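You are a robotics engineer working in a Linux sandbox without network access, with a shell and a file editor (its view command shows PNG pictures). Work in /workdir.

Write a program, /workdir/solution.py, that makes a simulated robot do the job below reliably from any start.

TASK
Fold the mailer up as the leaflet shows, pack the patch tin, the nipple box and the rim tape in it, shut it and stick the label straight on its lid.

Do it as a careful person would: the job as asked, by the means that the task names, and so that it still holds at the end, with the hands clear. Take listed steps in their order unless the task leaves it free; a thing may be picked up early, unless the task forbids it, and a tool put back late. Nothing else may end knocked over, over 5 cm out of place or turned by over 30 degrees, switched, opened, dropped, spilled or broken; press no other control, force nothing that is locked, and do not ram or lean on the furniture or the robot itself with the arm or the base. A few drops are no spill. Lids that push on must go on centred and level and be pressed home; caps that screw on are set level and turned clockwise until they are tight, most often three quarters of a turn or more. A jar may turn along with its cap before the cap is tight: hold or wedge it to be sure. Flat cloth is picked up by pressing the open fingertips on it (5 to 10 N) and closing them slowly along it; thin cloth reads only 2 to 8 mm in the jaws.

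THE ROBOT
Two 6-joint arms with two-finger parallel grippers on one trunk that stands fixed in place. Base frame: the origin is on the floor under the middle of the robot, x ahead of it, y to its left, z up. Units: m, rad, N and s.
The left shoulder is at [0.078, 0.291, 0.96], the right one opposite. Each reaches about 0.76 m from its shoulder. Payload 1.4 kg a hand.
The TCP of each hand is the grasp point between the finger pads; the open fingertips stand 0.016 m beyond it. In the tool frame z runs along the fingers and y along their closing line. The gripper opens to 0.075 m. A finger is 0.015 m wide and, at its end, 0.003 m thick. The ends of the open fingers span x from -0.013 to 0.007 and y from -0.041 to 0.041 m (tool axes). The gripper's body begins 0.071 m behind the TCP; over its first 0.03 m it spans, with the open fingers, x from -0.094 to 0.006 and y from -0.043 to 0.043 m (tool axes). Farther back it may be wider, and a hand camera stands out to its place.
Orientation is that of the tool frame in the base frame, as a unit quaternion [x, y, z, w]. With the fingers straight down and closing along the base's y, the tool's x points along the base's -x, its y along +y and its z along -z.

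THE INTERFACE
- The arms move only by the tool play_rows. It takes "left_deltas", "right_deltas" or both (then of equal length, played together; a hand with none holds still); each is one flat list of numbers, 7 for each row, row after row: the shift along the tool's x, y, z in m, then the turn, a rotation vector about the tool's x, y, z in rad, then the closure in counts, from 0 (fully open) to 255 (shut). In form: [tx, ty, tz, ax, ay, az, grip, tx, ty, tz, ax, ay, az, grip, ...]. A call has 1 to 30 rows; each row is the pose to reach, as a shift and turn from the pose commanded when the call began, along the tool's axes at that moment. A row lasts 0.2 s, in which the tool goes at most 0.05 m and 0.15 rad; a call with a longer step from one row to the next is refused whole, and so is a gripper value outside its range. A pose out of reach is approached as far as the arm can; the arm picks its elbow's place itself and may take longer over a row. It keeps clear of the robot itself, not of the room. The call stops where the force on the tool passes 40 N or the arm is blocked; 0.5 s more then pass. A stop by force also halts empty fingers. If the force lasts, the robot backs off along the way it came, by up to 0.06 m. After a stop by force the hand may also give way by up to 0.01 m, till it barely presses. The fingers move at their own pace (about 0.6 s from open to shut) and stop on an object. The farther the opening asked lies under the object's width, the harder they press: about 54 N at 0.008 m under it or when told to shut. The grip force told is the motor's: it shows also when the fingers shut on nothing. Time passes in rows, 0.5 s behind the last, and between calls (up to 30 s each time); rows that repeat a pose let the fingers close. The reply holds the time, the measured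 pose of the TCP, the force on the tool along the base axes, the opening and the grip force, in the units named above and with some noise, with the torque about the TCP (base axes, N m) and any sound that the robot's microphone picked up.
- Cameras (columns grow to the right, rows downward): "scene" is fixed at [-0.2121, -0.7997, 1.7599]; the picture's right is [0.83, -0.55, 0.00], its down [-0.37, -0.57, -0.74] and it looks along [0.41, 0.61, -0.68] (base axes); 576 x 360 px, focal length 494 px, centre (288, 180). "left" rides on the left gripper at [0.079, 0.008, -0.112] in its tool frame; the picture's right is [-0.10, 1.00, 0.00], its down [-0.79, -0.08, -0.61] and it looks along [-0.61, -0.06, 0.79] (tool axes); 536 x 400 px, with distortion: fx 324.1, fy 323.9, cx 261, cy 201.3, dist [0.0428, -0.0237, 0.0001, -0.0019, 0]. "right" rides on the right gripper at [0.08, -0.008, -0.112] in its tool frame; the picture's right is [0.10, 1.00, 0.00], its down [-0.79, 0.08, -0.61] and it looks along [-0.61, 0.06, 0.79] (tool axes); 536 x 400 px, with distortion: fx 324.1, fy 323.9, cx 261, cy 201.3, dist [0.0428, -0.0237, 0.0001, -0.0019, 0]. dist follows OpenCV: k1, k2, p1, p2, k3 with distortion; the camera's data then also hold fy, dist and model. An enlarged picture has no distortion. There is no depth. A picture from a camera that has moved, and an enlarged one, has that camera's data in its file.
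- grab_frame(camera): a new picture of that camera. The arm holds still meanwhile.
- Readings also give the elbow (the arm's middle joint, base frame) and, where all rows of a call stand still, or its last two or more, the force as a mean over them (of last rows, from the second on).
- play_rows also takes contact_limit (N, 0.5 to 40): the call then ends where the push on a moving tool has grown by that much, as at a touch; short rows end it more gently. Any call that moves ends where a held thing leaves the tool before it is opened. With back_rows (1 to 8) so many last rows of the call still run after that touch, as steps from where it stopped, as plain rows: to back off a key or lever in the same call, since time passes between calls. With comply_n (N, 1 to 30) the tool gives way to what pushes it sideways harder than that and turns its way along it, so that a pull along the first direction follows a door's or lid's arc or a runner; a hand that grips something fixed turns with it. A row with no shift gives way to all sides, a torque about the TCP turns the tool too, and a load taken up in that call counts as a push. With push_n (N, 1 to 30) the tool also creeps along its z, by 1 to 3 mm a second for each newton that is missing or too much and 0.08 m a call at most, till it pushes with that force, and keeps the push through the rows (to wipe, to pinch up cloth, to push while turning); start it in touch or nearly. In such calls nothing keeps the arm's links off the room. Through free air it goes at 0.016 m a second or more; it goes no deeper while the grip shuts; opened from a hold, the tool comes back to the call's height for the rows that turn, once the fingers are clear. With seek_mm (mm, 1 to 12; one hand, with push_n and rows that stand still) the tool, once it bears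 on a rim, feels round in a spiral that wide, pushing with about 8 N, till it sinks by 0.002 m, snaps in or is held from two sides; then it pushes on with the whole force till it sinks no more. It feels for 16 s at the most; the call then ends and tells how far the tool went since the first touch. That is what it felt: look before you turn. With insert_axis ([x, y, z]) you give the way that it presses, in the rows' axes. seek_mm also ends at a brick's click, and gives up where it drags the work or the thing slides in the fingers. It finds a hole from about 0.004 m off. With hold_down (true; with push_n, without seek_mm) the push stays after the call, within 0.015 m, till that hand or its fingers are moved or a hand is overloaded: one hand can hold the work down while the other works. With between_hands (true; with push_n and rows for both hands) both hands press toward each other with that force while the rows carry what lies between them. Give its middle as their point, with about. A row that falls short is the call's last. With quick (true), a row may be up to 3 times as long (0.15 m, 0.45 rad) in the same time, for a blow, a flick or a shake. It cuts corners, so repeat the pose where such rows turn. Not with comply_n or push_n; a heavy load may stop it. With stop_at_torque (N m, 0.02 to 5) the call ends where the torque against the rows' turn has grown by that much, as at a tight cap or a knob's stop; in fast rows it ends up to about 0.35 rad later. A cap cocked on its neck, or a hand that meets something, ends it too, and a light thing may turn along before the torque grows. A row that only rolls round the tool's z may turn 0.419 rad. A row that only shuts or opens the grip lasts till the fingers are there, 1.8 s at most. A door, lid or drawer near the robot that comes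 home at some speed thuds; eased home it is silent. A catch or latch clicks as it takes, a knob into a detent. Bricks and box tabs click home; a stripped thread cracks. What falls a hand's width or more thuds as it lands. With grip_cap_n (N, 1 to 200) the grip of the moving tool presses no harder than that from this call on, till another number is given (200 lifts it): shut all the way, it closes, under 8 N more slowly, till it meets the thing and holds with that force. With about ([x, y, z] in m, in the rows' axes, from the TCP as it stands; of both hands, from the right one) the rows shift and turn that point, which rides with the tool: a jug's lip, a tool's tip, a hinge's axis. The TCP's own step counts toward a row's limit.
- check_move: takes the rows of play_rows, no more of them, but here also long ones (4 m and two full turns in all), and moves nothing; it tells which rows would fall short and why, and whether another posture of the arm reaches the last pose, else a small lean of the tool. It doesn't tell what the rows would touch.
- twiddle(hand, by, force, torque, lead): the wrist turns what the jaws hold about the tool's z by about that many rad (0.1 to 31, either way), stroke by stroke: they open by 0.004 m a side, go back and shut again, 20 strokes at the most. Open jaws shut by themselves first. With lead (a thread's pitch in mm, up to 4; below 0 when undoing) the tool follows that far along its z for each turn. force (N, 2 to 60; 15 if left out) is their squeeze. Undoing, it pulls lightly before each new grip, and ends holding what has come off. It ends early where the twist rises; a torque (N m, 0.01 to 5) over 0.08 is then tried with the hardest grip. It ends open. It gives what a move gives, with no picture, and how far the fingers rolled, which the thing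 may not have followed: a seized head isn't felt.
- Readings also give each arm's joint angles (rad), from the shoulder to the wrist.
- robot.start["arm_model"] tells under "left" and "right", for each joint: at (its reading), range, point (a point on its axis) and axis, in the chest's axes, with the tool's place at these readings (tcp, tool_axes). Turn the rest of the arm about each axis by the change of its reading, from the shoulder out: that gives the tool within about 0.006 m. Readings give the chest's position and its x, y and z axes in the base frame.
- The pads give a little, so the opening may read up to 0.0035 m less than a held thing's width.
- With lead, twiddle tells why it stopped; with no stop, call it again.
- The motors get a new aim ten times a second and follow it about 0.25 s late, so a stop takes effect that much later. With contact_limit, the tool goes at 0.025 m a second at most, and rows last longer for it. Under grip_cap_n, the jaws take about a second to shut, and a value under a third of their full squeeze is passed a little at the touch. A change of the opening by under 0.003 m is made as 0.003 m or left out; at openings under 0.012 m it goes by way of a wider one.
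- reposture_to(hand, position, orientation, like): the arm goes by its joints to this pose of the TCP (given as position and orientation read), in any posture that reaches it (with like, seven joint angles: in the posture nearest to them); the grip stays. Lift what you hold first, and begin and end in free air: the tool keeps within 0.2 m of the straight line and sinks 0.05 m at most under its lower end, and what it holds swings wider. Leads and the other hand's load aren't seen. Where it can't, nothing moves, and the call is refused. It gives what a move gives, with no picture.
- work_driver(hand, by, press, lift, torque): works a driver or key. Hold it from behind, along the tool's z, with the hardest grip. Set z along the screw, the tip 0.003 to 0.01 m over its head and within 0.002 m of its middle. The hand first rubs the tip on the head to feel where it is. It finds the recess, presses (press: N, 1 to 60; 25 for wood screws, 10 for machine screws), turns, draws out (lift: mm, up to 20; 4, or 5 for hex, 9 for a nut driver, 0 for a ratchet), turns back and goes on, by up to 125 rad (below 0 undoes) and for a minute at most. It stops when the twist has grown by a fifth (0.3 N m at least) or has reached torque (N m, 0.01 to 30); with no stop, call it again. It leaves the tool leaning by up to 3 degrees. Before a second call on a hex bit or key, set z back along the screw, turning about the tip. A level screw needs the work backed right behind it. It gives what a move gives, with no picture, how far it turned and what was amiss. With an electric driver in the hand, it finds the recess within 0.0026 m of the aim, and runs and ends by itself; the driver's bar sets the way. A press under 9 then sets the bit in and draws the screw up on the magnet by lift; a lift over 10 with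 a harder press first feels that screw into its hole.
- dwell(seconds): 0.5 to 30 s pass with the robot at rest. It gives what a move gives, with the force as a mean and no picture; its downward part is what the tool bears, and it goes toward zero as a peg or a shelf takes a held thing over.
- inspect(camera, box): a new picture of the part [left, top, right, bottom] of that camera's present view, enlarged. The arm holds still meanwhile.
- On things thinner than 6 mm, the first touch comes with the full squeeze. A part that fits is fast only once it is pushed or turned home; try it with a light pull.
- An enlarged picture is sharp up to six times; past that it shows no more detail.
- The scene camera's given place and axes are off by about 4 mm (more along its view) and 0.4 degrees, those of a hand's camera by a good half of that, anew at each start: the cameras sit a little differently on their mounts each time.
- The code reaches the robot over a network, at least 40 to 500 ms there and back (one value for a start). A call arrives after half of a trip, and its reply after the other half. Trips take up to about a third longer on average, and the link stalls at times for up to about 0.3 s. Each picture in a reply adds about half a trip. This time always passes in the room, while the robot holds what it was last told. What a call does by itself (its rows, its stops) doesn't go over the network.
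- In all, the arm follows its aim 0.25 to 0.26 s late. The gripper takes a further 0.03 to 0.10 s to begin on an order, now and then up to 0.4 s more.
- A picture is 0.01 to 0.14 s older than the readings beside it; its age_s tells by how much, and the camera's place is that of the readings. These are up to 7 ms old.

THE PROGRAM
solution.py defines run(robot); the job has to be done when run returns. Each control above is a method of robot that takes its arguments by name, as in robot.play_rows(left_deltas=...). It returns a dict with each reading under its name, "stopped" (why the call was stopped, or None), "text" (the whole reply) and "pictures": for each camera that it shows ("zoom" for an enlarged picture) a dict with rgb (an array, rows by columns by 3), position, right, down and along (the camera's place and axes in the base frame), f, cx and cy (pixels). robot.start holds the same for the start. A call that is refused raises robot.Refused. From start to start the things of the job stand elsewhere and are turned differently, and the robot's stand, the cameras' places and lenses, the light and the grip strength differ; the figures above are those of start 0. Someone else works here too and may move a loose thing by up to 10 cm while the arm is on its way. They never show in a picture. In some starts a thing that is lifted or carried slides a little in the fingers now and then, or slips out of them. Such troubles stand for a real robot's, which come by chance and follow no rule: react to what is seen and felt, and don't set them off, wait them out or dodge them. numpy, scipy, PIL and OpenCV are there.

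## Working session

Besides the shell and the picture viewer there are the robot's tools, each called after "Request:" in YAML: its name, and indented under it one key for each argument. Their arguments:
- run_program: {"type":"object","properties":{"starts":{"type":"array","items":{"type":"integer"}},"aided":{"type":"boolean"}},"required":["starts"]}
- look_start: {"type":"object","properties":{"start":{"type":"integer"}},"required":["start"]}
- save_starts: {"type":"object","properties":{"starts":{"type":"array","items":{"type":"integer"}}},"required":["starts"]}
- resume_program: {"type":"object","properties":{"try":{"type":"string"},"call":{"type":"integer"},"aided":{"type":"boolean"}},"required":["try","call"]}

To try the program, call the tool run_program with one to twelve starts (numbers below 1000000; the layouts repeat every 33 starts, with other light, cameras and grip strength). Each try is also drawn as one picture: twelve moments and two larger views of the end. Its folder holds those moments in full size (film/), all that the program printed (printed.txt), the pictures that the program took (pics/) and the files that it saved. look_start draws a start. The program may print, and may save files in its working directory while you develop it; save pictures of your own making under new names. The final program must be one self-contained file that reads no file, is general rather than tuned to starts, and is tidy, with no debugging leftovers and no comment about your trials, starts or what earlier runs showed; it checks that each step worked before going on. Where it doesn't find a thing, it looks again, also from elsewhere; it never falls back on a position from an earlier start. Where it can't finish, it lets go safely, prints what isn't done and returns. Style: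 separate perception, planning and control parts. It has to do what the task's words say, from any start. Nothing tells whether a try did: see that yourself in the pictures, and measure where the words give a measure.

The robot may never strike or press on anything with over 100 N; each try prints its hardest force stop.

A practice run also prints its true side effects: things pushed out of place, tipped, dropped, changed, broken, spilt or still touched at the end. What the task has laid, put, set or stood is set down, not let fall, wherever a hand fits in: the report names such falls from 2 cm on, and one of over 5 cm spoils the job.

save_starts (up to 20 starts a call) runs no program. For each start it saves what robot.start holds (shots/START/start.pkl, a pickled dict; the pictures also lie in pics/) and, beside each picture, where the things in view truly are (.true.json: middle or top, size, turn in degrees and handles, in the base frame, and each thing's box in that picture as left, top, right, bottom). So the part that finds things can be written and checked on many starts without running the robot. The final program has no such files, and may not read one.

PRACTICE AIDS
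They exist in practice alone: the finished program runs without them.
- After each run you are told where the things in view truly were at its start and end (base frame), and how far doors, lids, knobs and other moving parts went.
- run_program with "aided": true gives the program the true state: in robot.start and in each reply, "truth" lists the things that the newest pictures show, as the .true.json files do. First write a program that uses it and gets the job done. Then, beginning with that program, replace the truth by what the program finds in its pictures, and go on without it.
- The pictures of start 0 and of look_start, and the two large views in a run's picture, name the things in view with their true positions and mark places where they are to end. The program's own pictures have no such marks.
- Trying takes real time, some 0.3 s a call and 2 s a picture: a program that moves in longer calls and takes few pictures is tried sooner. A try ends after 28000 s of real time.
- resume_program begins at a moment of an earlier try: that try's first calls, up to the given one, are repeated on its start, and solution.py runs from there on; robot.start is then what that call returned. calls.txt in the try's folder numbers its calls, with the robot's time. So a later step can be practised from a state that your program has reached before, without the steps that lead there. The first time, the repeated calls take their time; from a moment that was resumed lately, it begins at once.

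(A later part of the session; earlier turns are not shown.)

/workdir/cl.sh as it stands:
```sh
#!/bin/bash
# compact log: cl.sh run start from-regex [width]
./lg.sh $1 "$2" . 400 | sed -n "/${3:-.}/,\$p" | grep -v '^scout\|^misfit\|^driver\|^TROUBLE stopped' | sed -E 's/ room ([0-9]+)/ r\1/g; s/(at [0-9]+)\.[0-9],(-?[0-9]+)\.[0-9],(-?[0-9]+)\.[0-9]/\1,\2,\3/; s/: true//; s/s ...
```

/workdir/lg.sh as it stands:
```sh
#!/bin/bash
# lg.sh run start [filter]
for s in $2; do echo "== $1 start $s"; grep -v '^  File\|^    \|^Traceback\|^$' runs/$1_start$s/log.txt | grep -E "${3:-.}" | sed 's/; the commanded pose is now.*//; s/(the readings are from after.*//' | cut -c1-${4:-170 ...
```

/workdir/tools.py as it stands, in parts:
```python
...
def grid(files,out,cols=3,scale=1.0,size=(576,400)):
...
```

```bash
cd /workdir && for s in 2 15 19 22; do ls -la --time-style=full-iso runs/093_start$s/log.txt | cut -c30-; ./cl.sh 093 $s . 170 | tail -5; ls runs/093_start$s | grep -v '^s[0-9]'| tr '\n' ' '; done
```

```text
 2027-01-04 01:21:34.965607070 +0000 runs/093_start2/log.txt
 [440] STOP l tip [-119.5 -33.9 111.9] aim-at [-2.6 -0.2 -0.3] F [0.1 1.7 0. ] w 48.8 sq 0
 [440] STOP r tip [100.8 -43.8 73.6] aim-at [ 10.8 34.6 -27. ] F [-1.3 1. -1.3] w 21.5 sq 0
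 [441] STOP front=88 feR=90 beR=90 oR=90 tR=88 iR=91 feL=81 tL=67 at 382,-54,-1 
[449] t=880 s36: at 384,-54,-2 front=89 back=88 feL=85 beL=78 oL=19 tL=37 iL=35 0.66 WRONG tL=67
TROUBLE there is no place on the table where the hands reach the work
log.txt pics printed.txt scout.views solution.py trace.txt 3 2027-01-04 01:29:34.485627296 +0000 runs/093_start15/log.txt
 [748] above o 90.0 t 90.0 b 104.5 l tip [-83.1 -32.9 90.3] aim-at [-0.3 -0.3 -0.8] F [ 0.4 1.2 -0.3] w 15.2 sq 0
 [750] pressed o 3.4 t 90.0 b 104.5 l tip [-87.5 -34.2 69.5] aim-at [-6.1 -8.1 -6.9] F [ 2.8 3.1 12. ] w 0.0 sq 30
 [756] let go front=91 feR=90 beR=90 wR=12 oR=90 tR=82 iR=97 feL=80 iL=14 at 378,-103,-1 
[763] t=1394 s52: at 379,-112,-2 front=90 back=90 wR=15 feL=85 beL=80 tL=54 iL=53 0.67 WRONG iL=14
TROUBLE there is no place on the table where the hands reach the work
log.txt pics printed.txt scout.views solution.py trace.txt  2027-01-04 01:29:00.229625851 +0000 runs/093_start19/log.txt
 [451] above o 90.0 t 90.0 b 109.2 l tip [-80.2 -19. 89.4] aim-at [-0.8 -1. 0.3] F [0.4 1.6 0.3] w 0.0 sq 2
 [453] pressed o 5.0 t 90.0 b 109.2 l tip [-84.2 -24.1 69.1] aim-at [ -8.3 -14. -7.6] F [-1.4 -0.1 10.3] w 0.0 sq 2
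 [459] let go front=91 feR=90 beR=90 oR=90 tR=88 iR=91 feL=79 iL=19 at 383,-37,-8 
[466] t=885 s33: at 383,-41,-8 front=92 back=91 feL=82 beL=83 oL=10 tL=54 iL=54 0.60 WRONG iL=19
TROUBLE there is no place on the table where the hands reach the work
log.txt pics printed.txt scout.views solution.py trace.txt  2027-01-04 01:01:51.469557153 +0000 runs/093_start22/log.txt
 [385] TEXT heard: click,click
 [386] pressed o 90.3 t 94.1 b 180.3 r tip [ 85.7 -23.2 74.7] aim-at [ 7.4 -14.4 -9.7] F [ 0.5 -2.4 21.6] w 0.0 sq 46
 [392] let go feR=90 oR=90 tR=93 iR=86 feL=79 beL=81 at 380,-78,-0 
[400] t=799 s31: at 380,-78,-0 front=89 back=91 feR=90 beR=88 oR=89 tR=79 iR=84 feL=84 beL=85 0.72 WRONG tR=93
TROUBLE there is no place on the table where the hands reach the work
log.txt pics printed.txt scout.views solution.py trace.txt 
```

```bash
cd /workdir && for s in 2 15 19 22 13 5 9 16 17 18 20; do echo "## $s"; ./cl.sh 093 $s '== roll_sides' 170 | grep 'closed\|slid\|above o\|pressed\|heard\|before.*i[RL]=\|STOP\| F [0-9]' | sed -E 's/aim-at.*w /w /; s/before.*o([RL])=([0-9]+) t[RL]=([0-9]+) i[RL]=([0-9]+).*/before \1 \2 \3 \4/; s/ o (89|90)\.[0-9]//; s/ [rl] tip//; s/^ \[[0-9]+\]//; s/(above|pressed)(.*) \[.*/\1\2/; s/TEXT heard: click,click/CLICK/' | tr '\n' ' ' | sed 's/ before/\nbefore/g; s/  closed/\n   closed/g'; echo; done
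```

```text
## 2

before R 90 99 52
   closed t 73.8 b 180.2 [ 87.7 -17.8 27.8] w 8.5 sq 55  slid t 74.0 b 180.2 [ 88.5 -20.2 22.4] w 8.5 sq 55  above t 79.1 b 179.4  CLICK  pressed t 88.6 b 180.4  row 2 (left hand): F 40 N   STOP [-94.5 -1.3 56.2] w 45.9 sq 0  STOP [111.6 -9.1 46.6] w 10.4 sq 27  STOP feR=90 beR=90 oR=90 tR=90 iR=91 feL=100 beL=99 oL=28 tL=114 at 380,-61,-1   STOP [-119.5 -33.9 111.9] w 48.8 sq 0  STOP [100.8 -43.8 73.6] w 21.5 sq 0  STOP front=88 feR=90 beR=90 oR=90 tR=88 iR=91 feL=81 tL=67 at 382,-54,-1  
## 15

before R 89 29 13 
before R 89 97 55
   closed t 73.3 b 180.2 [ 84.8 -15.6 28.1] w 8.6 sq 56  slid t 73.2 b 180.2 [ 85.9 -18.4 21.7] w 8.6 sq 56  STOP [-91.5 32.1 46. ] w 2.3 sq 29  STOP [ 83.9 -16. 27.5] w 29.6 sq 0  STOP front=88 feR=90 beR=90 oR=90 tR=77 iR=102 feL=80 beL=83 at 377,-12,10   STOP [-97. -24. 63.2] w 14.4 sq 0  STOP [ 86.9 -52.2 75.5] w 29.6 sq 0  STOP front=83 feR=90 oR=90 tR=78 iR=102 feL=76 beL=82 at 372,-10,8  
before R 90 79 100  CLICK
   closed t 81.2 b 180.3 [84.9 -4.6 29.6] w 9.0 sq 25  row 7 (right hand): F 41 N   STOP [-39.5 -55.5 48. ] w 2.7 sq 29  STOP [86.2 -3.6 27.7] w 8.6 sq 56  STOP front=91 back=89 feR=90 beR=90 wR=12 oR=90 tR=82 iR=99 feL=75 beL=82 at 374,-9,8  
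before R 90 83 97
   closed o -3.0 t 90.0 b 117.7 [-84.7 -17.7 30.2] w 2.0 sq 56  slid o -0.0 t 90.0 b 133.5 [-85.5 -19.1 24.2] w 2.0 sq 56  above t 90.0 b 109.8  pressed o 0.8 t 90.0 b 109.8 
before R 90 83 98
   closed o -1.0 t 90.0 b 126.3 [-84.9 -31.7 29.3] w 2.0 sq 56  slid o -0.0 t 90.0 b 129.7 [-84.6 -34.9 25.4] w 2.0 sq 56  above t 90.0 b 180.0  pressed t 90.0 b 106.2
   closed o 0.8 t 90.0 b 106.2 [-84.7 -35.8 28.8] w 2.0 sq 56  slid o 0.8 t 90.0 b 106.2 [-84.7 -39.7 25. ] w 2.0 sq 56  above t 90.0 b 106.2  pressed t 90.0 b 106.2
   closed o 0.9 t 90.0 b 106.2 [-83.8 -39. 29.3] w 2.0 sq 56  slid o 0.9 t 90.0 b 106.2 [-84.6 -42.6 25.1] w 2.0 sq 56  above t 90.0 b 106.2  pressed t 90.0 b 106.2 
before R 90 83 98
   closed o -0.4 t 90.0 b 127.6 [-84.4 -31.4 29.6] w 2.0 sq 57  slid o -0.0 t 90.0 b 128.0 [-85.1 -33.1 25.8] w 2.0 sq 56  above t 90.0 b 106.5  pressed o 3.2 t 90.0 b 106.5
   closed o 3.2 t 90.0 b 106.5 [-84.7 -31.2 29.4] w 2.0 sq 57  slid o 3.2 t 90.0 b 106.5 [-84.9 -32.9 25.7] w 2.0 sq 56  above t 90.0 b 106.5  pressed o 3.2 t 90.0 b 106.5
   closed o 3.2 t 90.0 b 106.5 [-84.3 -31.5 29.5] w 2.0 sq 56  slid o 3.2 t 90.0 b 106.5 [-85.2 -32.9 25.9] w 2.0 sq 56  above t 90.0 b 106.5  pressed o 3.2 t 90.0 b 106.5 
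before R 90 82 98
   closed o -0.9 t 90.0 b 122.9 [-85.9 -32.9 29.8] w 2.0 sq 56  slid o -0.0 t 90.0 b 126.8 [-86.3 -35.2 25.5] w 2.0 sq 56  above t 90.0 b 104.5  pressed o 3.5 t 90.0 b 104.5
   closed o 3.5 t 90.0 b 104.5 [-86. -33.5 29. ] w 2.0 sq 56  slid o 3.5 t 90.0 b 104.5 [-87.2 -35.3 25.1] w 2.0 sq 56  above t 90.0 b 104.5  pressed o 3.4 t 90.0 b 104.5
   closed o 3.4 t 90.0 b 104.5 [-86.2 -33.2 29.8] w 2.0 sq 56  slid o 3.4 t 90.0 b 104.5 [-87.2 -35.1 25.9] w 2.0 sq 56  above t 90.0 b 104.5  pressed o 3.4 t 90.0 b 104.5 
## 19

before R 90 99 52  CLICK
   closed t 80.6 b 180.3 [ 87.6 -20.2 27.9] w 8.9 sq 57  slid t 80.6 b 180.3 [ 89. -22.6 22.2] w 8.9 sq 57  above t 80.7 b 179.4  pressed t 87.9 b 180.3 
before R 90 89 92
   closed o -0.9 t 90.0 b 127.3 [-83.1 -20.5 29.2] w 2.2 sq 57  slid o -0.0 t 90.0 b 130.9 [-83. -22.3 23.1] w 2.2 sq 57  above t 90.0 b 109.2  pressed o 5.8 t 90.0 b 109.2
   closed o 5.8 t 88.6 b 107.8 [-83.4 -20.2 28.4] w 1.9 sq 57  slid o 5.8 t 88.6 b 107.8 [-84.7 -22.6 22.4] w 2.2 sq 57  above t 90.0 b 109.2  pressed o 5.0 t 90.0 b 109.2
   closed o 5.0 t 88.5 b 107.7 [-82.7 -18.9 30.2] w 2.2 sq 57  slid o 5.0 t 88.5 b 107.7 [-83.6 -20.8 23.1] w 2.2 sq 57  above t 90.0 b 109.2  pressed o 5.0 t 90.0 b 109.2 
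## 22

before R 90 99 54
   closed t 73.2 b 180.2 [ 88.3 -22.5 25.3] w 8.6 sq 46  slid t 73.2 b 180.1 [ 88.6 -23.8 22. ] w 8.6 sq 45  above t 78.6 b 179.4  CLICK  pressed t 94.1 b 180.3 
## 13

before R 90 99 53  STOP [-92.6 -8.7 79.9] w 14.3 sq 0  STOP [ 85.8 -49.1 92.3] w 24.5 sq 0  STOP front=86 feR=90 beR=90 oR=90 tR=71 iR=104 feL=82 beL=80 at 357,39,9  
before R 90 72 103
   closed t 72.1 b 180.2 [ 84.8 -15. 28.4] w 8.5 sq 44  slid t 72.7 b 180.2 [ 86.3 -17.1 22.4] w 8.5 sq 45  above t 77.8 b 179.4  CLICK  pressed t 90.2 b 180.4 
before L 89 98 54
   closed t 71.2 b 180.1 [-87.7 -16.6 28.8] w 8.8 sq 27  CLICK  slid t 80.9 b 180.3 [-89.3 -17.8 21.9] w 8.5 sq 53  above t 81.0 b 179.4  pressed t 81.0 b 179.4 
## 5

before R 90 99 52
   closed t 69.5 b 180.1 [ 84.6 -13.5 28.6] w 8.4 sq 51  slid t 70.3 b 180.1 [ 86.2 -15.1 22.7] w 8.4 sq 51  above t 69.3 b 178.8  pressed t 69.8 b 178.8
   closed t 76.9 b 180.2 [ 84. -14.2 31.4] w 9.0 sq 21  CLICK  slid t 79.6 b 180.3 [ 87. -15.7 24. ] w 8.7 sq 51  above t 79.7 b 179.3  pressed t 89.9 b 180.4 
before L 90 99 50  STOP [-85. -43.5 89.2] w 23.7 sq 0  STOP [ 83.7 -49.9 81.4] w 21.0 sq 0  STOP front=89 feR=90 oR=90 tR=88 iR=92 feL=90 beL=90 oL=90 tL=72 iL=102 at 393,-88,-9  
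before L 88 76 79
   closed t 72.2 b 180.1 [-84.8 -14.5 29.4] w 8.7 sq 25  CLICK  slid t 80.3 b 180.4 [-86.5 -15. 24.4] w 8.7 sq 51  above t 80.4 b 179.4  pressed t 88.3 b 180.4 <run_path>.Trouble: the label is not pressed on (the mailer has been moved) 
## 9

before R 90 99 52
   closed t 86.8 b 166.6 [ 80.8 -10.3 31.1] w 19.5 sq 52  slid t 81.4 b 167.2 [ 79.7 -12.7 22.6] w 19.2 sq 49  CLICK  above t 80.2 b 179.3  pressed t 87.8 b 179.4 
before L 89 98 53
   closed t 69.8 b 180.1 [-87.2 -11.8 27.4] w 8.6 sq 52  slid t 70.4 b 180.1 [-87.4 -13.1 23.7] w 8.3 sq 52  above t 69.3 b 178.7  pressed t 69.7 b 178.7
   closed t 72.9 b 180.2 [-86.9 -13.8 30.2] w 8.6 sq 52  slid t 73.6 b 180.2 [-88.5 -15.2 24.3] w 8.6 sq 52  above t 76.8 b 179.3  CLICK  pressed t 91.7 b 180.4 
## 16

before R 90 99 53
   closed t 74.3 b 180.2 [ 88. -17.8 27.8] w 8.9 sq 34  slid t 77.5 b 180.2 [ 88.9 -19.8 22.5] w 8.8 sq 34  above t 79.2 b 179.3  CLICK  pressed t 90.5 b 180.3 
before L 90 99 54  CLICK
   closed t 81.0 b 180.4 [-87.2 -6.1 29.4] w 8.8 sq 34  slid t 81.4 b 180.3 [-89.1 -7.7 22.5] w 8.9 sq 35  above t 81.7 b 179.3  pressed t 84.8 b 179.4 
## 17

before R 90 99 52  CLICK
   closed t 80.7 b 180.4 [ 87.1 -17.6 26.2] w 8.8 sq 54  slid t 80.7 b 180.4 [ 87.4 -19.6 21.9] w 8.6 sq 54  above t 80.7 b 179.4  pressed t 84.5 b 179.4 
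before L 90 99 52
   closed t 74.5 b 180.2 [-88.1 -20.4 26.6] w 8.6 sq 36  slid t 74.8 b 180.2 [-88.4 -21.6 23.2] w 8.6 sq 36  above t 79.1 b 179.4  CLICK  pressed t 88.3 b 180.4 
## 18

before R 90 99 52
   closed t 71.6 b 180.1 [ 85.5 -18.1 27. ] w 8.6 sq 38  slid t 73.4 b 180.2 [ 85.9 -20. 21.3] w 8.6 sq 38  above t 79.2 b 179.4  CLICK  pressed t 94.3 b 180.3  row 1 (left hand): F 49 N   STOP [-249.8 -1.5 19.4] w 0.0 sq 0  STOP [92.1 -7.1 46.6] w 9.1 sq 37  STOP front=88 back=91 feR=90 beR=90 oR=90 tR=93 iR=87 at 374,59,5   STOP [-269.9 -21.8 36.3] w 0.0 sq 0  STOP [92. -7. 46.7] w 9.1 sq 36  STOP front=88 back=90 feR=90 beR=90 oR=90 tR=93 iR=87 at 374,59,5   STOP [-269.8 -21.8 36.3] w 0.0 sq 0  STOP [ 94.6 -45.5 85.1] w 21.1 sq 0  STOP front=88 feR=90 beR=90 oR=90 tR=92 iR=87 at 374,60,4   row 1 (left hand): F 53 N   STOP [-248.3 -2.6 21. ] w 0.0 sq 0  STOP [92.8 -7.3 48. ] w 8.8 sq 38  STOP front=88 back=90 feR=90 beR=90 oR=90 tR=92 iR=88 at 372,54,4   STOP [-268.5 -22.8 38.4] w 0.0 sq 0  STOP [92.6 -7.1 48.2] w 8.8 sq 38  STOP front=88 back=90 feR=90 beR=90 oR=90 tR=92 iR=88 at 372,54,4   STOP [-268.4 -22.7 38.3] w 0.0 sq 0  STOP [ 95.2 -43.4 84.4] w 20.8 sq 0  STOP front=88 feR=90 beR=90 oR=90 tR=91 iR=88 at 373,54,4  
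before L 90 99 52
   closed t 73.7 b 180.2 [-85.6 -20.1 27.2] w 8.6 sq 40  slid t 74.8 b 180.2 [-85.8 -21.7 22.7] w 8.6 sq 40  above t 79.7 b 179.3  CLICK  pressed t 94.4 b 180.3 
## 20

before R 90 99 55
   closed t 71.0 b 180.2 [ 84.8 -13.7 28.4] w 8.5 sq 57  slid t 71.9 b 180.2 [ 85.6 -17.3 20.3] w 8.5 sq 58  above t 78.9 b 179.4  CLICK  pressed t 94.1 b 180.3 
before L 90 100 50
   closed t 75.0 b 180.2 [-86.6 -8.2 27.7] w 8.5 sq 41  slid t 75.8 b 180.3 [-87.9 -8.8 22.9] w 8.7 sq 41  above t 79.7 b 179.3  CLICK  pressed t 90.2 b 180.3 
```

```bash
cd /workdir && for s in 2 15 19 22; do ls -lt --time-style=full-iso runs/093_start$s | head -4 | tail -3 | awk '{print $7, $9}' | cut -c1-8,19- | tr '\n' ' '; cat runs/093_start$s/printed.txt; echo; done; ./cl.sh 093 22 '== roll_sides' 170 | grep -v 'closed\|slid\|above\|pressed';  ./cl.sh 093 19 '== roll_sides' 170| grep -v 'closed\|slid\|above\|pressed'; ./cl.sh 093 2 '== roll_sides' 170| grep -v 'closed\|slid\|above\|pressed'; ./cl.sh 093 18 '== roll_sides' 170 | sed '/== pack/,$d'| grep -v 'closed\|slid\|above\|pressed'
```

```text
01:21:34 log.txt 00:23:26 s36.pkl 00:23:26 s36_look.look raise_front raise_back turn_ears_in 
01:29:34 log.txt 00:43:28 s52.pkl 00:43:28 s52_look.look raise_front raise_back turn_ears_in 
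01:29:00 log.txt 00:30:41 s33.pkl 00:30:41 s33_look.look raise_front raise_back turn_ears_in 
01:01:51 log.txt 00:21:09 s31.pkl 00:21:09 s31_look.look raise_front raise_back turn_ears_in 
== roll_sides
roll right iR [0.03,7,0.398] r16 | left front [0.06,-0.012,0.577] r16 at 373,-80,-4 
 [330] before front=80 feR=89 beR=89 oR=87 tR=51 feL=80 beL=80 at 380,-61,-5 
 [339] let go front=90 back=80 feR=86 oR=43 tR=23 feL=80 beL=80 at 376,-77,-3 
[348] t=722 s28: at 375,-76,-3 front=91 back=81 lid=-3 feR=90 beR=88 oR=43 tR=16 iR=15 feL=84 beL=85 0.75 WRONG tR=23
roll right iR [0.014,24,0.474] r10 | left beL [0.782,35,-0.63] r15 
 [370] before front=90 feR=90 beR=90 oR=90 tR=99 iR=54 feL=80 beL=84 at 376,-72,-2 
 [373] row 5 (right hand): the held thing left the tool
 [385] TEXT heard: click,click
 [392] let go feR=90 oR=90 tR=93 iR=86 feL=79 beL=81 at 380,-78,-0 
[400] t=799 s31: at 380,-78,-0 front=89 back=91 feR=90 beR=88 oR=89 tR=79 iR=84 feL=84 beL=85 0.72 WRONG tR=93
TROUBLE there is no place on the table where the hands reach the work
== roll_sides
roll right iR [0.027,6,0.148] r16 | left front [0.063,1,0.807] r16 at 331,6,3 
 [286] before front=81 feR=88 beR=88 oR=85 tR=49 feL=80 beL=80 at 336,18,0 
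 [295] let go front=91 back=77 feR=87 oR=43 feL=80 beL=80 at 329,10,2 
[302] t=603 s25: at 331,15,3 front=93 back=78 feR=93 beR=83 oR=44 tR=15 iR=14 feL=84 beL=85 0.70 WRONG tR=23 feR=87
lead left front [0.762,-15,0.765] r24 at 380,20,0 
[318] t=646 s26: at 377,18,-0 front=91 back=77 lid=-3 feR=91 beR=82 oR=44 tR=14 iR=14 feL=84 beL=84 0.74 WRONG tR=23
roll right iR [0.014,24,0.538] r10 | left beL [0.785,39,-0.137] r16 
 [340] before front=89 feR=90 beR=90 oR=90 tR=99 iR=52 feL=80 beL=85 at 374,16,-1 
 [343] row 5 (right hand): the held thing left the tool
 [346] row 3 (right hand): the held thing left the tool
 [348] TEXT heard: click,click
 [364] let go feR=90 oR=90 tR=88 iR=92 feL=80 beL=81 at 378,11,0 
[372] t=724 s29: at 379,16,1 front=89 back=92 lid=-3 feR=91 beR=85 oR=88 tR=70 iR=71 feL=85 beL=85 0.67 WRONG tR=88 iR=92
lead left front [0.443,23,0.763] r35 at 380,-40,-8 
[387] t=771 s30: at 381,-38,-7 front=88 back=92 lid=-4 feL=84 beL=85 0.65 
roll left iL [-0.016,-24,-0.315] r11 | right oR [0.014,45,0.215] r9 at 381,-38,-7 
 [411] before feR=90 beR=90 oR=90 tR=89 iR=92 feL=93 beL=93 tL=148 iL=12 at 383,-58,-11 
 [459] let go front=91 feR=90 beR=90 oR=90 tR=88 iR=91 feL=79 iL=19 at 383,-37,-8 
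[466] t=885 s33: at 383,-41,-8 front=92 back=91 feL=82 beL=83 oL=10 tL=54 iL=54 0.60 WRONG iL=19
TROUBLE there is no place on the table where the hands reach the work
== roll_sides
roll right iR [0.03,5,0.8] r16 | left front [0.061,2,0.927] r17 at 373,-38,0 
 [344] before front=81 feR=89 beR=88 oR=86 tR=52 feL=81 beL=80 at 380,-22,-1 
 [353] let go front=90 back=77 feR=86 oR=43 tR=25 feL=81 beL=80 at 375,-34,0 
[360] t=732 s30: at 376,-35,0 front=91 back=79 feR=86 beR=84 oR=45 tR=15 iR=12 feL=85 beL=77 0.74 WRONG tR=25
roll right iR [0.014,24,0.35] r10 | left beL [0.777,35,-0.785] r15 
 [382] before front=89 feR=90 beR=90 oR=90 tR=99 iR=52 feL=81 beL=77 at 372,-31,1 
 [386] row 5 (right hand): the held thing left the tool
 [389] row 3 (right hand): the held thing left the tool
 [400] TEXT heard: click,click
 [407] let go feR=90 oR=90 tR=88 iR=92 feL=81 beL=76 at 375,-35,1 
[416] t=817 s33: at 377,-35,1 front=89 back=91 feR=86 beR=85 oR=90 tR=83 iR=85 feL=83 beL=73 0.65 
roll left iL [-0.016,-24,-1] r10 | right oR [0.008,45,1] r12 at 377,-35,1 
 [436] row 2 (left hand): F 40 N 
 [436] STOP l tip [-94.5 -1.3 56.2] aim-at [ 24.3 -14.5 6.6] F [-4.3 -1.1 3.3] w 45.9 sq 0
 [436] STOP r tip [111.6 -9.1 46.6] aim-at [-20.9 -11.5 -9.4] F [ 2.9 -0.5 3. ] w 10.4 sq 27
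 [437] STOP feR=90 beR=90 oR=90 tR=90 iR=91 feL=100 beL=99 oL=28 tL=114 at 380,-61,-1 
 [440] TEXT right hand out of reach,approached as far as the arm can: row 6 (row 6: the arm would meet the robot's body; short by 0.01 m and 0.0 rad)
 [440] STOP l tip [-119.5 -33.9 111.9] aim-at [-2.6 -0.2 -0.3] F [0.1 1.7 0. ] w 48.8 sq 0
 [440] STOP r tip [100.8 -43.8 73.6] aim-at [ 10.8 34.6 -27. ] F [-1.3 1. -1.3] w 21.5 sq 0
 [441] STOP front=88 feR=90 beR=90 oR=90 tR=88 iR=91 feL=81 tL=67 at 382,-54,-1 
[449] t=880 s36: at 384,-54,-2 front=89 back=88 feL=85 beL=78 oL=19 tL=37 iL=35 0.66 WRONG tL=67
TROUBLE there is no place on the table where the hands reach the work
== roll_sides
roll right iR [0.026,10,0.832] r16 | left front [0.059,2,0.054] r17 at 369,57,0 
 [405] before front=80 feR=88 beR=88 oR=86 tR=47 feL=79 beL=78 at 374,81,0 
 [414] let go front=90 back=76 feR=86 oR=43 tR=22 feL=79 beL=78 at 369,68,1 
[421] t=945 s35: at 370,61,0 front=91 back=77 feR=93 beR=85 oR=44 tR=15 iR=15 feL=83 beL=82 0.69 WRONG tR=22 feR=86 beR=79
roll right iR [0.013,24,0.439] r10 | left beL [0.764,38,-0.289] r16 
 [444] before front=88 feR=90 beR=90 oR=90 tR=99 iR=52 feL=79 beL=81 at 370,69,3 
 [458] TEXT heard: click,click
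 [465] let go feR=90 oR=90 tR=93 iR=86 feL=79 beL=78 at 375,65,5 
[472] t=1022 s38: at 376,58,4 front=91 back=91 feR=93 beR=84 oR=89 tR=72 iR=74 feL=85 beL=74 0.66 WRONG tR=93 iR=86 feL=79
roll left iL [-0.005,-35,-0.466] r4 | right oR [0.006,45,0.842] r12 at 376,58,4 
 [484] row 1 (left hand): F 49 N 
 [484] STOP l tip [-249.8 -1.5 19.4] aim-at [ -2. -3. -10.7] F [ -4.2 -11.5 9.4] w 0.0 sq 0
 [484] STOP r tip [92.1 -7.1 46.6] aim-at [-2. 1.5 1.4] F [-0.8 -0. 0.6] w 9.1 sq 37
 [485] STOP front=88 back=91 feR=90 beR=90 oR=90 tR=93 iR=87 at 374,59,5 
 [486] TEXT left hand out of reach,approached as far as the arm can: row 5 (row 5: the arm would meet the robot's body; short by 0.009 m and 0.0 rad)
 [486] STOP l tip [-269.9 -21.8 36.3] aim-at [ 20.1 20.3 -17. ] F [ 1.2 0.4 -1.5] w 0.0 sq 0
 [486] STOP r tip [92. -7. 46.7] aim-at [ 0.1 -0.1 -0.1] F [-0.8 0.6 1.2] w 9.1 sq 36
 [487] STOP front=88 back=90 feR=90 beR=90 oR=90 tR=93 iR=87 at 374,59,5 
 [489] TEXT right hand out of reach,approached as far as the arm can: row 6 (row 6: the arm would meet the robot's body; short by 0.005 m and 0.0 rad)
 [489] STOP l tip [-269.8 -21.8 36.3] aim-at [-0.1 0. -0. ] F [ 0.8 0.1 -1.8] w 0.0 sq 0
 [489] STOP r tip [ 94.6 -45.5 85.1] aim-at [ -2.6 38.3 -38.6] F [-3. 3. -2.1] w 21.1 sq 0
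 [490] STOP front=88 feR=90 beR=90 oR=90 tR=92 iR=87 at 374,60,4 
[497] t=1071 s42: at 374,53,4 front=91 back=91 feL=82 beL=73 0.62 
roll left iL [-0.006,-35,-0.357] r4 | right oR [0.006,45,0.844] r12 at 374,53,4 
 [510] row 1 (left hand): F 53 N 
 [510] STOP l tip [-248.3 -2.6 21. ] aim-at [ -3.5 -2.9 -12.4] F [ -4.6 -10.6 11. ] w 0.0 sq 0
 [510] STOP r tip [92.8 -7.3 48. ] aim-at [-2.7 1.4 -0.1] F [0.2 0.8 0.5] w 8.8 sq 38
 [511] STOP front=88 back=90 feR=90 beR=90 oR=90 tR=92 iR=88 at 372,54,4 
 [512] TEXT left hand out of reach,approached as far as the arm can: row 5 (row 5: the arm would meet the robot's body; short by 0.009 m and 0.0 rad)
 [512] STOP l tip [-268.5 -22.8 38.4] aim-at [ 20.2 20.2 -17.4] F [-1. 0.7 -1.2] w 0.0 sq 0
 [512] STOP r tip [92.6 -7.1 48.2] aim-at [ 0.2 -0.2 -0.2] F [-1.4 0.8 0.4] w 8.8 sq 38
 [513] STOP front=88 back=90 feR=90 beR=90 oR=90 tR=92 iR=88 at 372,54,4 
 [515] TEXT right hand out of reach,approached as far as the arm can: row 6 (row 6: the arm would meet the robot's body; short by 0.007 m and 0.0 rad)
 [515] STOP l tip [-268.4 -22.7 38.3] aim-at [-0. -0.1 0.1] F [ 0.6 0.1 -1.3] w 0.0 sq 0
 [515] STOP r tip [ 95.2 -43.4 84.4] aim-at [ -2.4 36.1 -36.4] F [-0.6 1.3 -1. ] w 20.8 sq 0
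 [516] STOP front=88 feR=90 beR=90 oR=90 tR=91 iR=88 at 373,54,4 
[523] t=1116 s46: at 373,48,3 front=91 back=90 feL=81 beL=73 0.63 
lead left front [0.777,-5,0.342] r25 at 380,-40,0 
[541] t=1168 s47: at 379,-37,0 front=87 back=91 feL=84 beL=73 0.59 WRONG 
roll left iL [-0.017,-24,-0.575] r11 | right oR [0.006,45,0.716] r15 at 379,-37,0 
 [566] before front=88 feR=90 beR=90 oR=90 tR=92 iR=88 feL=90 beL=90 oL=90 tL=99 iL=52 at 380,-39,0 
 [580] TEXT heard: click,click
 [587] let go feR=90 beR=90 oR=90 tR=91 iR=89 feL=90 oL=90 tL=93 iL=86 at 380,-30,1 
[594] t=1251 s50: at 379,-34,1 front=88 back=90 feL=81 beL=83 oL=88 tL=85 iL=89 0.64 WRONG tL=93 feL=90 beL=90
```

```bash
cd /workdir && grep -h "short by" runs/093_start*/log.txt | cut -c1-330; grep -c "short by" runs/089_start*/log.txt | tr '\n' ' '
```

```text
  [477] TEXT left hand out of reach, approached as far as the arm can: row 7 (row 7: the arm would meet the robot's body; short by 0.007 m and 0.0 rad)
  [383] TEXT right hand out of reach, approached as far as the arm can: row 1 (row 1: the arm can't take that pose from this posture; short by 0.0 m and 0.052 rad)
  [387] TEXT left hand out of reach, approached as far as the arm can: row 7 (row 7: the arm would meet the robot's body; short by 0.007 m and 0.0 rad)
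  [486] TEXT left hand out of reach, approached as far as the arm can: row 5 (row 5: the arm would meet the robot's body; short by 0.009 m and 0.0 rad)
  [489] TEXT right hand out of reach, approached as far as the arm can: row 6 (row 6: the arm would meet the robot's body; short by 0.005 m and 0.0 rad)
  [512] TEXT left hand out of reach, approached as far as the arm can: row 5 (row 5: the arm would meet the robot's body; short by 0.009 m and 0.0 rad)
  [515] TEXT right hand out of reach, approached as far as the arm can: row 6 (row 6: the arm would meet the robot's body; short by 0.007 m and 0.0 rad)
  [230] TEXT right hand out of reach, approached as far as the arm can: row 10 (row 10: the arm would meet the robot's body; short by 0.007 m and 0.017 rad)
  [232] TEXT right hand out of reach, approached as far as the arm can: row 1 (row 1: the arm would meet the robot's body; short by 0.008 m and 0.0 rad)
  [440] TEXT right hand out of reach, approached as far as the arm can: row 6 (row 6: the arm would meet the robot's body; short by 0.01 m and 0.0 rad)
  [531] TEXT right hand out of reach, approached as far as the arm can: row 6 (row 6: the arm would meet the robot's body; short by 0.003 m and 0.0 rad)
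  [251] TEXT right hand out of reach, approached as far as the arm can: row 7 (row 7: the arm would meet the robot's body; short by 0.005 m and 0.017 rad)
  [253] TEXT right hand out of reach, approached as far as the arm can: row 1 (row 1: the arm would meet the robot's body; short by 0.009 m and 0.0 rad)
runs/089_start1/log.txt:0 runs/089_start11/log.txt:0 runs/089_start12/log.txt:0 runs/089_start13/log.txt:0 runs/089_start14/log.txt:0 runs/089_start2/log.txt:0 runs/089_start3/log.txt:2 runs/089_start5/log.txt:0 runs/089_start6/log.txt:1 runs/089_start7/log.txt:1 runs/089_start8/log.txt:2 runs/089_start9/log.txt:2 
```

```bash
cd /workdir && ls runs/093_start18/*STOP.png | head -2; python3 - <<'EOF'
from tools import *
import glob
fs=[sorted(glob.glob('runs/093_start18/s*STOP.png'))[0], 'runs/093_start22/s31_look.png', sorted(glob.glob('runs/093_start19/s*before.png'))[-1], 'runs/093_start19/s33_look.png']
grid(fs,'v/a.png',cols=2,size=(700,460))
EOF
grep -B2 -A1 "short by" runs/093_start{13,20,9}/log.txt | cut -c15-190 | head -40
```

```text
runs/093_start18/s39_STOP.png
runs/093_start18/s40_STOP.png
13/log.txt-  [474] stopped: stopped in row 1 (right hand): the held thing left the tool; the commanded pose is now the measured one
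13/log.txt-TROUBLE stopped in row 1 (right hand): the held thing left the tool
13/log.txt:  [477] TEXT left hand out of reach, approached as far as the arm can: row 7 (row 7: the arm would meet the robot's body; short by 0.007 m and 0.0 rad)
13/log.txt-  [477] STOP l tip [-92.6  -8.7  79.9] aim-at [  3.6  42.  -34.3] F [ 0.6  1.3 -0.7] w 14.3 sq 0

9/log.txt-== turn_ears_in
9/log.txt-sweep left beL [0.0, -40, 17, -75, 0.938, -44, 34] room 6 | right base [0.029, -0.026, 0.0, 13, 0.037] room 5 
9/log.txt:  [251] TEXT right hand out of reach, approached as far as the arm can: row 7 (row 7: the arm would meet the robot's body; short by 0.005 m and 0.017 rad)
9/log.txt-  [251] STOP l tip [-221.1  -81.9  196. ] aim-at [-0.2  0.6  0.4] F [ 1.  -0.5 -0.2] w 74.6 sq 0

9/log.txt-  [252] STOP: true front=89 back=84 feR=-26 feL=-26 at 325.4,33.3,2.3 
9/log.txt-TROUBLE the right hand falls short
9/log.txt:  [253] TEXT right hand out of reach, approached as far as the arm can: row 1 (row 1: the arm would meet the robot's body; short by 0.009 m and 0.0 rad)
9/log.txt-  [253] STOP l tip [-221.1  -81.9  196. ] aim-at [-0.2  0.6  0.4] F [ 0.9 -0.3 -1.3] w 74.6 sq 0
```

View /workdir/v/a.png

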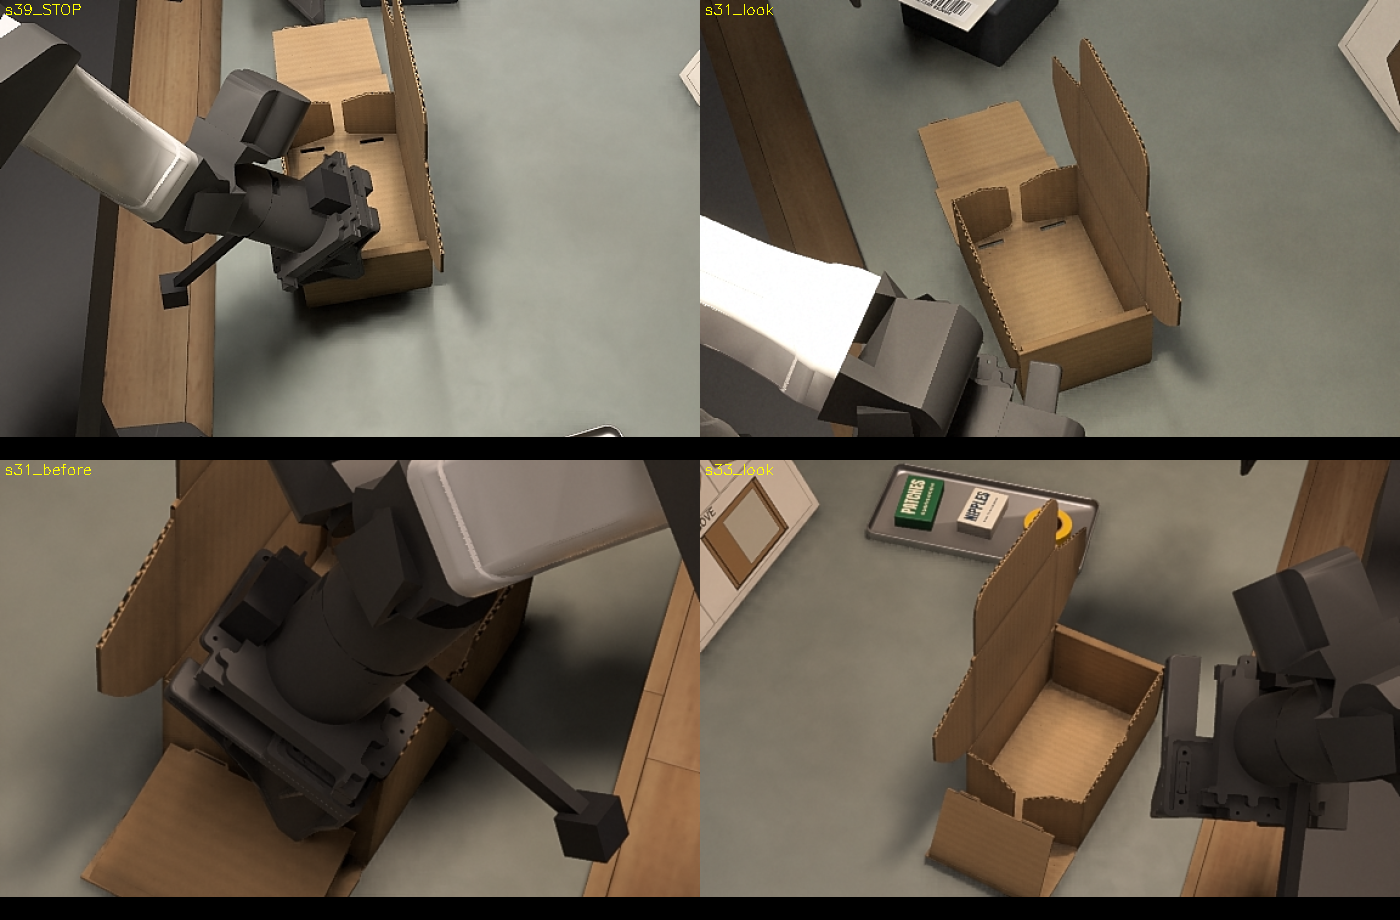

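```bash
cd /workdir && cat p/d_space.py; sed -n '/^def feeder_points/,$p' p/c_model.py; sed -n '/^def hand_parts/,/^class Arm/p' p/b_arm.py
```

```text
# ---------------------------------------------------------------- model of the free space

RANDOM = np.random.default_rng(0)
TABLE = 0.73
SHELF = np.array([0.145, 0.42, 0.85])


def stand_distance(P):
    """Clearance of points from the shelf that carries the arms, and from the mast on it."""
    beyond = vec(P[..., 0], np.abs(P[..., 1]), P[..., 2]) - SHELF
    return np.minimum(norm(beyond.clip(0)) + beyond.max(-1).clip(None, 0) - 0.019, norm(P[..., :2]) - 0.035)


def finger_distance(P, opening):
    """Rough signed distance of points in the tool frame from the fingers."""
    x, y, up = P[..., 0], np.abs(P[..., 1]) - opening / 2, 0.016 - P[..., 2]
    slant = np.minimum((-x - 0.0045 - up) * 0.71, (-x + 0.06 - 2.2 * up) * 0.41)
    outer = y - 0.003 - np.maximum(0.17 * up, 0.33 * up - 0.0045)
    return np.maximum.reduce([-up, up - 0.08, x - 0.0065, -x - 0.094, slant, 0.04 * up - y, outer])


def body_distance(P, opening):
    """Rough signed distance of points in the tool frame from the gripper's body, its motor and the camera."""
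    x, y, z = P[..., 0], np.abs(P[..., 1]), P[..., 2]
    plate = np.maximum.reduce([np.abs(x + 0.044) - 0.05, y - np.maximum(0.043, opening / 2 + 0.024), np.abs(z + 0.075) - 0.013])
    motor = np.maximum(np.hypot(x + 0.044, y) - 0.03, np.abs(z + 0.14) - 0.055)
    camera = np.maximum.reduce([np.abs(x - 0.042) - 0.057, y - 0.02, np.abs(z + 0.12) - 0.016])
    return np.minimum.reduce([plate, motor, camera])


def line_distance(P, a, b):
    """The least distance of the points from each line between a and b."""
    way = b - a
    length = dot(way, way)[..., None]
    ahead = way @ P.T - dot(way, a)[..., None]
    along = np.clip(ahead / length, 0, 1)
    squares = dot(P, P) - 2 * a @ P.T + dot(a, a)[..., None] + along * (along * length - 2 * ahead)
    return np.sqrt(squares.min(-1, initial=1.0).clip(0))


def hand_parts(opening):
    """Points on the hand's convex parts, in the tool frame: lower and upper fingers, plate, motor, camera."""
    half = opening / 2 / MM
    wide = max(43, half + 24)
    levels = [grid(xs, np.add(ys, half), [z]).T for xs, ys, z in (((-4.5, 6.5), (0, 3), 16), ((-29, 6.5), (1, 8), -12),
                                                                 ((-56, -25, 6.5), (2, 17), -40), ((-93, -44, 6.5), (3, 22), -54))]
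    fingers = [np.vstack(part) * [1, side, 1] for part in (levels[:3], levels[2:]) for side in SIDES]
    plate = grid((-94, -60, -27, 6.5), (-wide, -wide / 2, 0, wide / 2, wide), (-62, -88)).T
    angle, z = grid(np.arange(0, 360, 45), (-110, -135, -160, -190))
    camera = grid((-15, 25, 65, 99), (-20, 20), (-104, -136)).T
    return [part * MM for part in (*fingers, plate, vec(-44 + 30 * cosd(angle), 30 * sind(angle), z), camera)]


def arm_parts(arm, q, opening):
    """Points on the convex parts of a hand and its arm."""
    ball, T = unit(np.vstack([np.eye(3), -np.eye(3), grid(SIDES, SIDES, SIDES).T])), arm.true(q)
    parts = [apply(T, part) for part in hand_parts(opening)]
    for a, b, radius in zip(*arm.linkage.bones(q), BONE_RADII):
        spine = np.linspace(a, b, 2 + int(norm(b - a) / 0.035))
        parts += [np.vstack([c + radius * ball, d + radius * ball]) for c, d in zip(spine, spine[1:])]
    return parts


def arm_points(arm, q, opening):
    return np.unique(np.vstack(arm_parts(arm, q, opening)), axis=0)


class Space:
    """Tells how much clearance postures have from the table, the robot and the things that stand about."""

    def __init__(self, table):
        self.table, self.front = table, 0.0
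        self.things = {}

    def fixed(self, without=()):
        return np.vstack([np.zeros((0, 3))] + [points for name, points in self.things.items() if name not in without])

    def own_margin(self, arm, q, T, opening):
        """Clearance from the joints' limits, the table (but for the fingertips), the upper arm and the robot's stand.
        The robot guards its stand by the motors' readings, and as if the jaws were open."""
        local = np.vstack(hand_parts(opening))
        hand = apply(T, local)
        starts, ends = arm.linkage.bones(q)
        joints, shoulder, upper = ends[..., 2:, :], starts[..., :1, :], ends[..., :1, :] - starts[..., :1, :]
        along = (dot(hand - shoulder, upper) / dot(upper, upper)).clip(-0.2, 1)
        low = hand[..., 2] - self.table + np.interp(local[:, 2], [-0.04, -0.012, 0.016], [0, 0.01, 1])
        guarded = apply(arm.linkage.forward(q)[0], np.vstack(hand_parts(OPEN)))
        hand_room = np.minimum.reduce([low, stand_distance(guarded), norm(hand - shoulder - along[..., None] * upper) - 0.056])
        joint_room = np.minimum(joints[..., 2] - self.table, stand_distance(joints)) - BONE_RADII[2:]
        return np.minimum.reduce([arm.linkage.room(q) * 0.12, hand_room.min(-1), joint_room.min(-1)])

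    @staticmethod
    def hand_margin(T, opening, points, fingers=True):
        """Clearance of the hand from the points."""
        if not len(points):
            return np.full(T.shape[:-2], 1.0)
        local = apply(inv(T).astype(np.float32), points.astype(np.float32))
        distance = body_distance(local, opening)
        return (np.minimum(distance, finger_distance(local, opening)) if fingers else distance).min(-1)

    def arm_margin(self, arm, q, T, opening, points, fingers=True):
        """Clearance of the hand and the arm from the points."""
        bones = line_distance(points, *arm.linkage.bones(q)) - BONE_RADII
        return np.minimum(self.hand_margin(T, opening, points, fingers), bones.min(-1))

    def margin(self, arm, T, opening, points, touched=None, other=None, q=None, spare=0.0):
        """The least of all clearances for each pose. The fingers may meet the points in `touched`;
        `other` are points on the other arm. The robot's own limits count as so much roomier as `spare` says."""
        shape = T.shape[:-2]
        T = T.reshape(-1, 4, 4)
        q = arm.solve(T) if q is None else q.reshape(-1, 6)
        result = self.own_margin(arm, q, T, opening) + spare
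        for group, fingers, kept in ((other, True, 0.018 - spare), (points, True, 0.0), (touched, False, 0.0)):
            alive = np.flatnonzero(result > -0.004)
            for i in (np.array_split(alive, len(alive) // 200 + 1) if group is not None and len(alive) else ()):
                result[i] = np.minimum(result[i], self.arm_margin(arm, q[i], T[i], opening, group, fingers) - kept)
        return result.reshape(shape)

    def route(self, arm, goal, opening, points, other):
        """Legs from the arm's aim to the goal posture: out of the narrows, through free air, and into the narrows."""
        def margin(q):
            T = arm.true(q)
            load = apply(T, TIP[None] if arm.load is None else arm.load)
            room = np.minimum(self.margin(arm, T, opening, points, other=other, q=q, spare=0.012), load[..., 2].min(-1) - self.table)
            return room if arm.load is None else np.minimum(room, np.minimum(tree.query(load)[0], stand_distance(load)).min(-1))

        def stand_off(q):
            if margin(q) > 0.028:
                return q
            ways = unit(grid(*[(-1, -0.4, 0, 0.4, 1)] * 2, (0, 0.4, 1)).T)
            tracks = arm.solve(pose(ways[:, None] * np.linspace(0.01, 0.07, 7)[:, None]) @ arm.true(q))
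            room = margin(tracks).clip(None, 0.028)
            best = np.argmax(room.sum(1) + 3 * room.min(1) + 2 * room[:, -1])
            return tracks[best, room[best].argmax()]

        def clear(wanted, a, b):
            q = np.linspace(a, b, 4 + int(np.abs(b - a).max() / 0.05))
            return all(margin(q[offset::4]).min() > wanted for offset in (2, 0, 1, 3))

        def detour(*vias):
            return np.abs(np.diff([start, *vias, end], axis=0) * [1, 1, 1, 0.6, 0.6, 0.3]).sum()

        tree = cKDTree(np.vstack([points, other]))
        start, end = stand_off(arm.aim_q), stand_off(goal)
        for wanted in np.minimum((0.022, 0.012), margin(np.array([start, end])).min() - 0.003):
            if clear(wanted, start, end):
                return [start], [end], [goal]
            stray = RANDOM.uniform(0.2, 1.6, (600, 1)) * (RANDOM.normal(size=(600, 6)) * [0.06, 0.06, 0.04, 0.25, 0.25, 0.25] + [0, 0, 0.08, 0, 0, 0])
            middle = arm.true(start + RANDOM.uniform(-0.2, 1.2, (600, 1)).clip(0, 1) * (end - start))
            q = arm.solve(pose(middle[:, :3, 3] + stray[:, :3], rot(stray[:, 3:]) @ middle[:, :3, :3]))
            vias, near, far = sorted(q[margin(q) > wanted + 0.005], key=detour), [], []
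            for via in vias[:20] + vias[20::4]:
                reached, leads_on = clear(wanted, start, via), clear(wanted, via, end)
                if reached and leads_on:
                    return [start], [via, end], [goal]
                near, far = near + [via] * reached, far + [via] * leads_on
            for pair in sorted(itertools.product(near, far), key=lambda pair: detour(*pair))[::1 + len(near) * len(far) // 120]:
                if clear(wanted, *pair):
                    return [start], [*pair, end], [goal]
        raise Trouble(f"the {arm.side} hand finds no free way to {np.round(arm.true(goal)[:3, 3], 3)}")
def feeder_points(label):
    """Points on the feeder and its lip, from the pose of the label on it."""
    lip = grid(np.linspace(-0.052, 0.052, 27), (-0.0305, -0.026), (-0.002, 0)).T
    return np.vstack([block_points(label @ shift(0, 0.0365, -0.075), (0.12, 0.118, 0.075), 0.01), apply(label, lip)])


def driver_points(foot):
    """Points on the driver in its holder, and on the rim of the wheel that stands beyond it."""
    angle = np.arange(0, 360, 10)
    rim = foot + vec(0, np.sign(foot[1]) * 0.255 + 0.19 * cosd(angle), 0.2 + 0.19 * sind(angle))
    return np.vstack([block_points(pose(foot), (0.03, 0.03, 0.122)), block_points(pose(foot), (0.075, 0.075, 0.015), 0.025), rim - 0.02 * EX, rim + 0.02 * EX])


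def label_place(mailer):
    """Where the label belongs on the shut lid."""
    return mailer.T @ shift(0.012, 0.001, PANELS["back"].length + CARD / 2)
```

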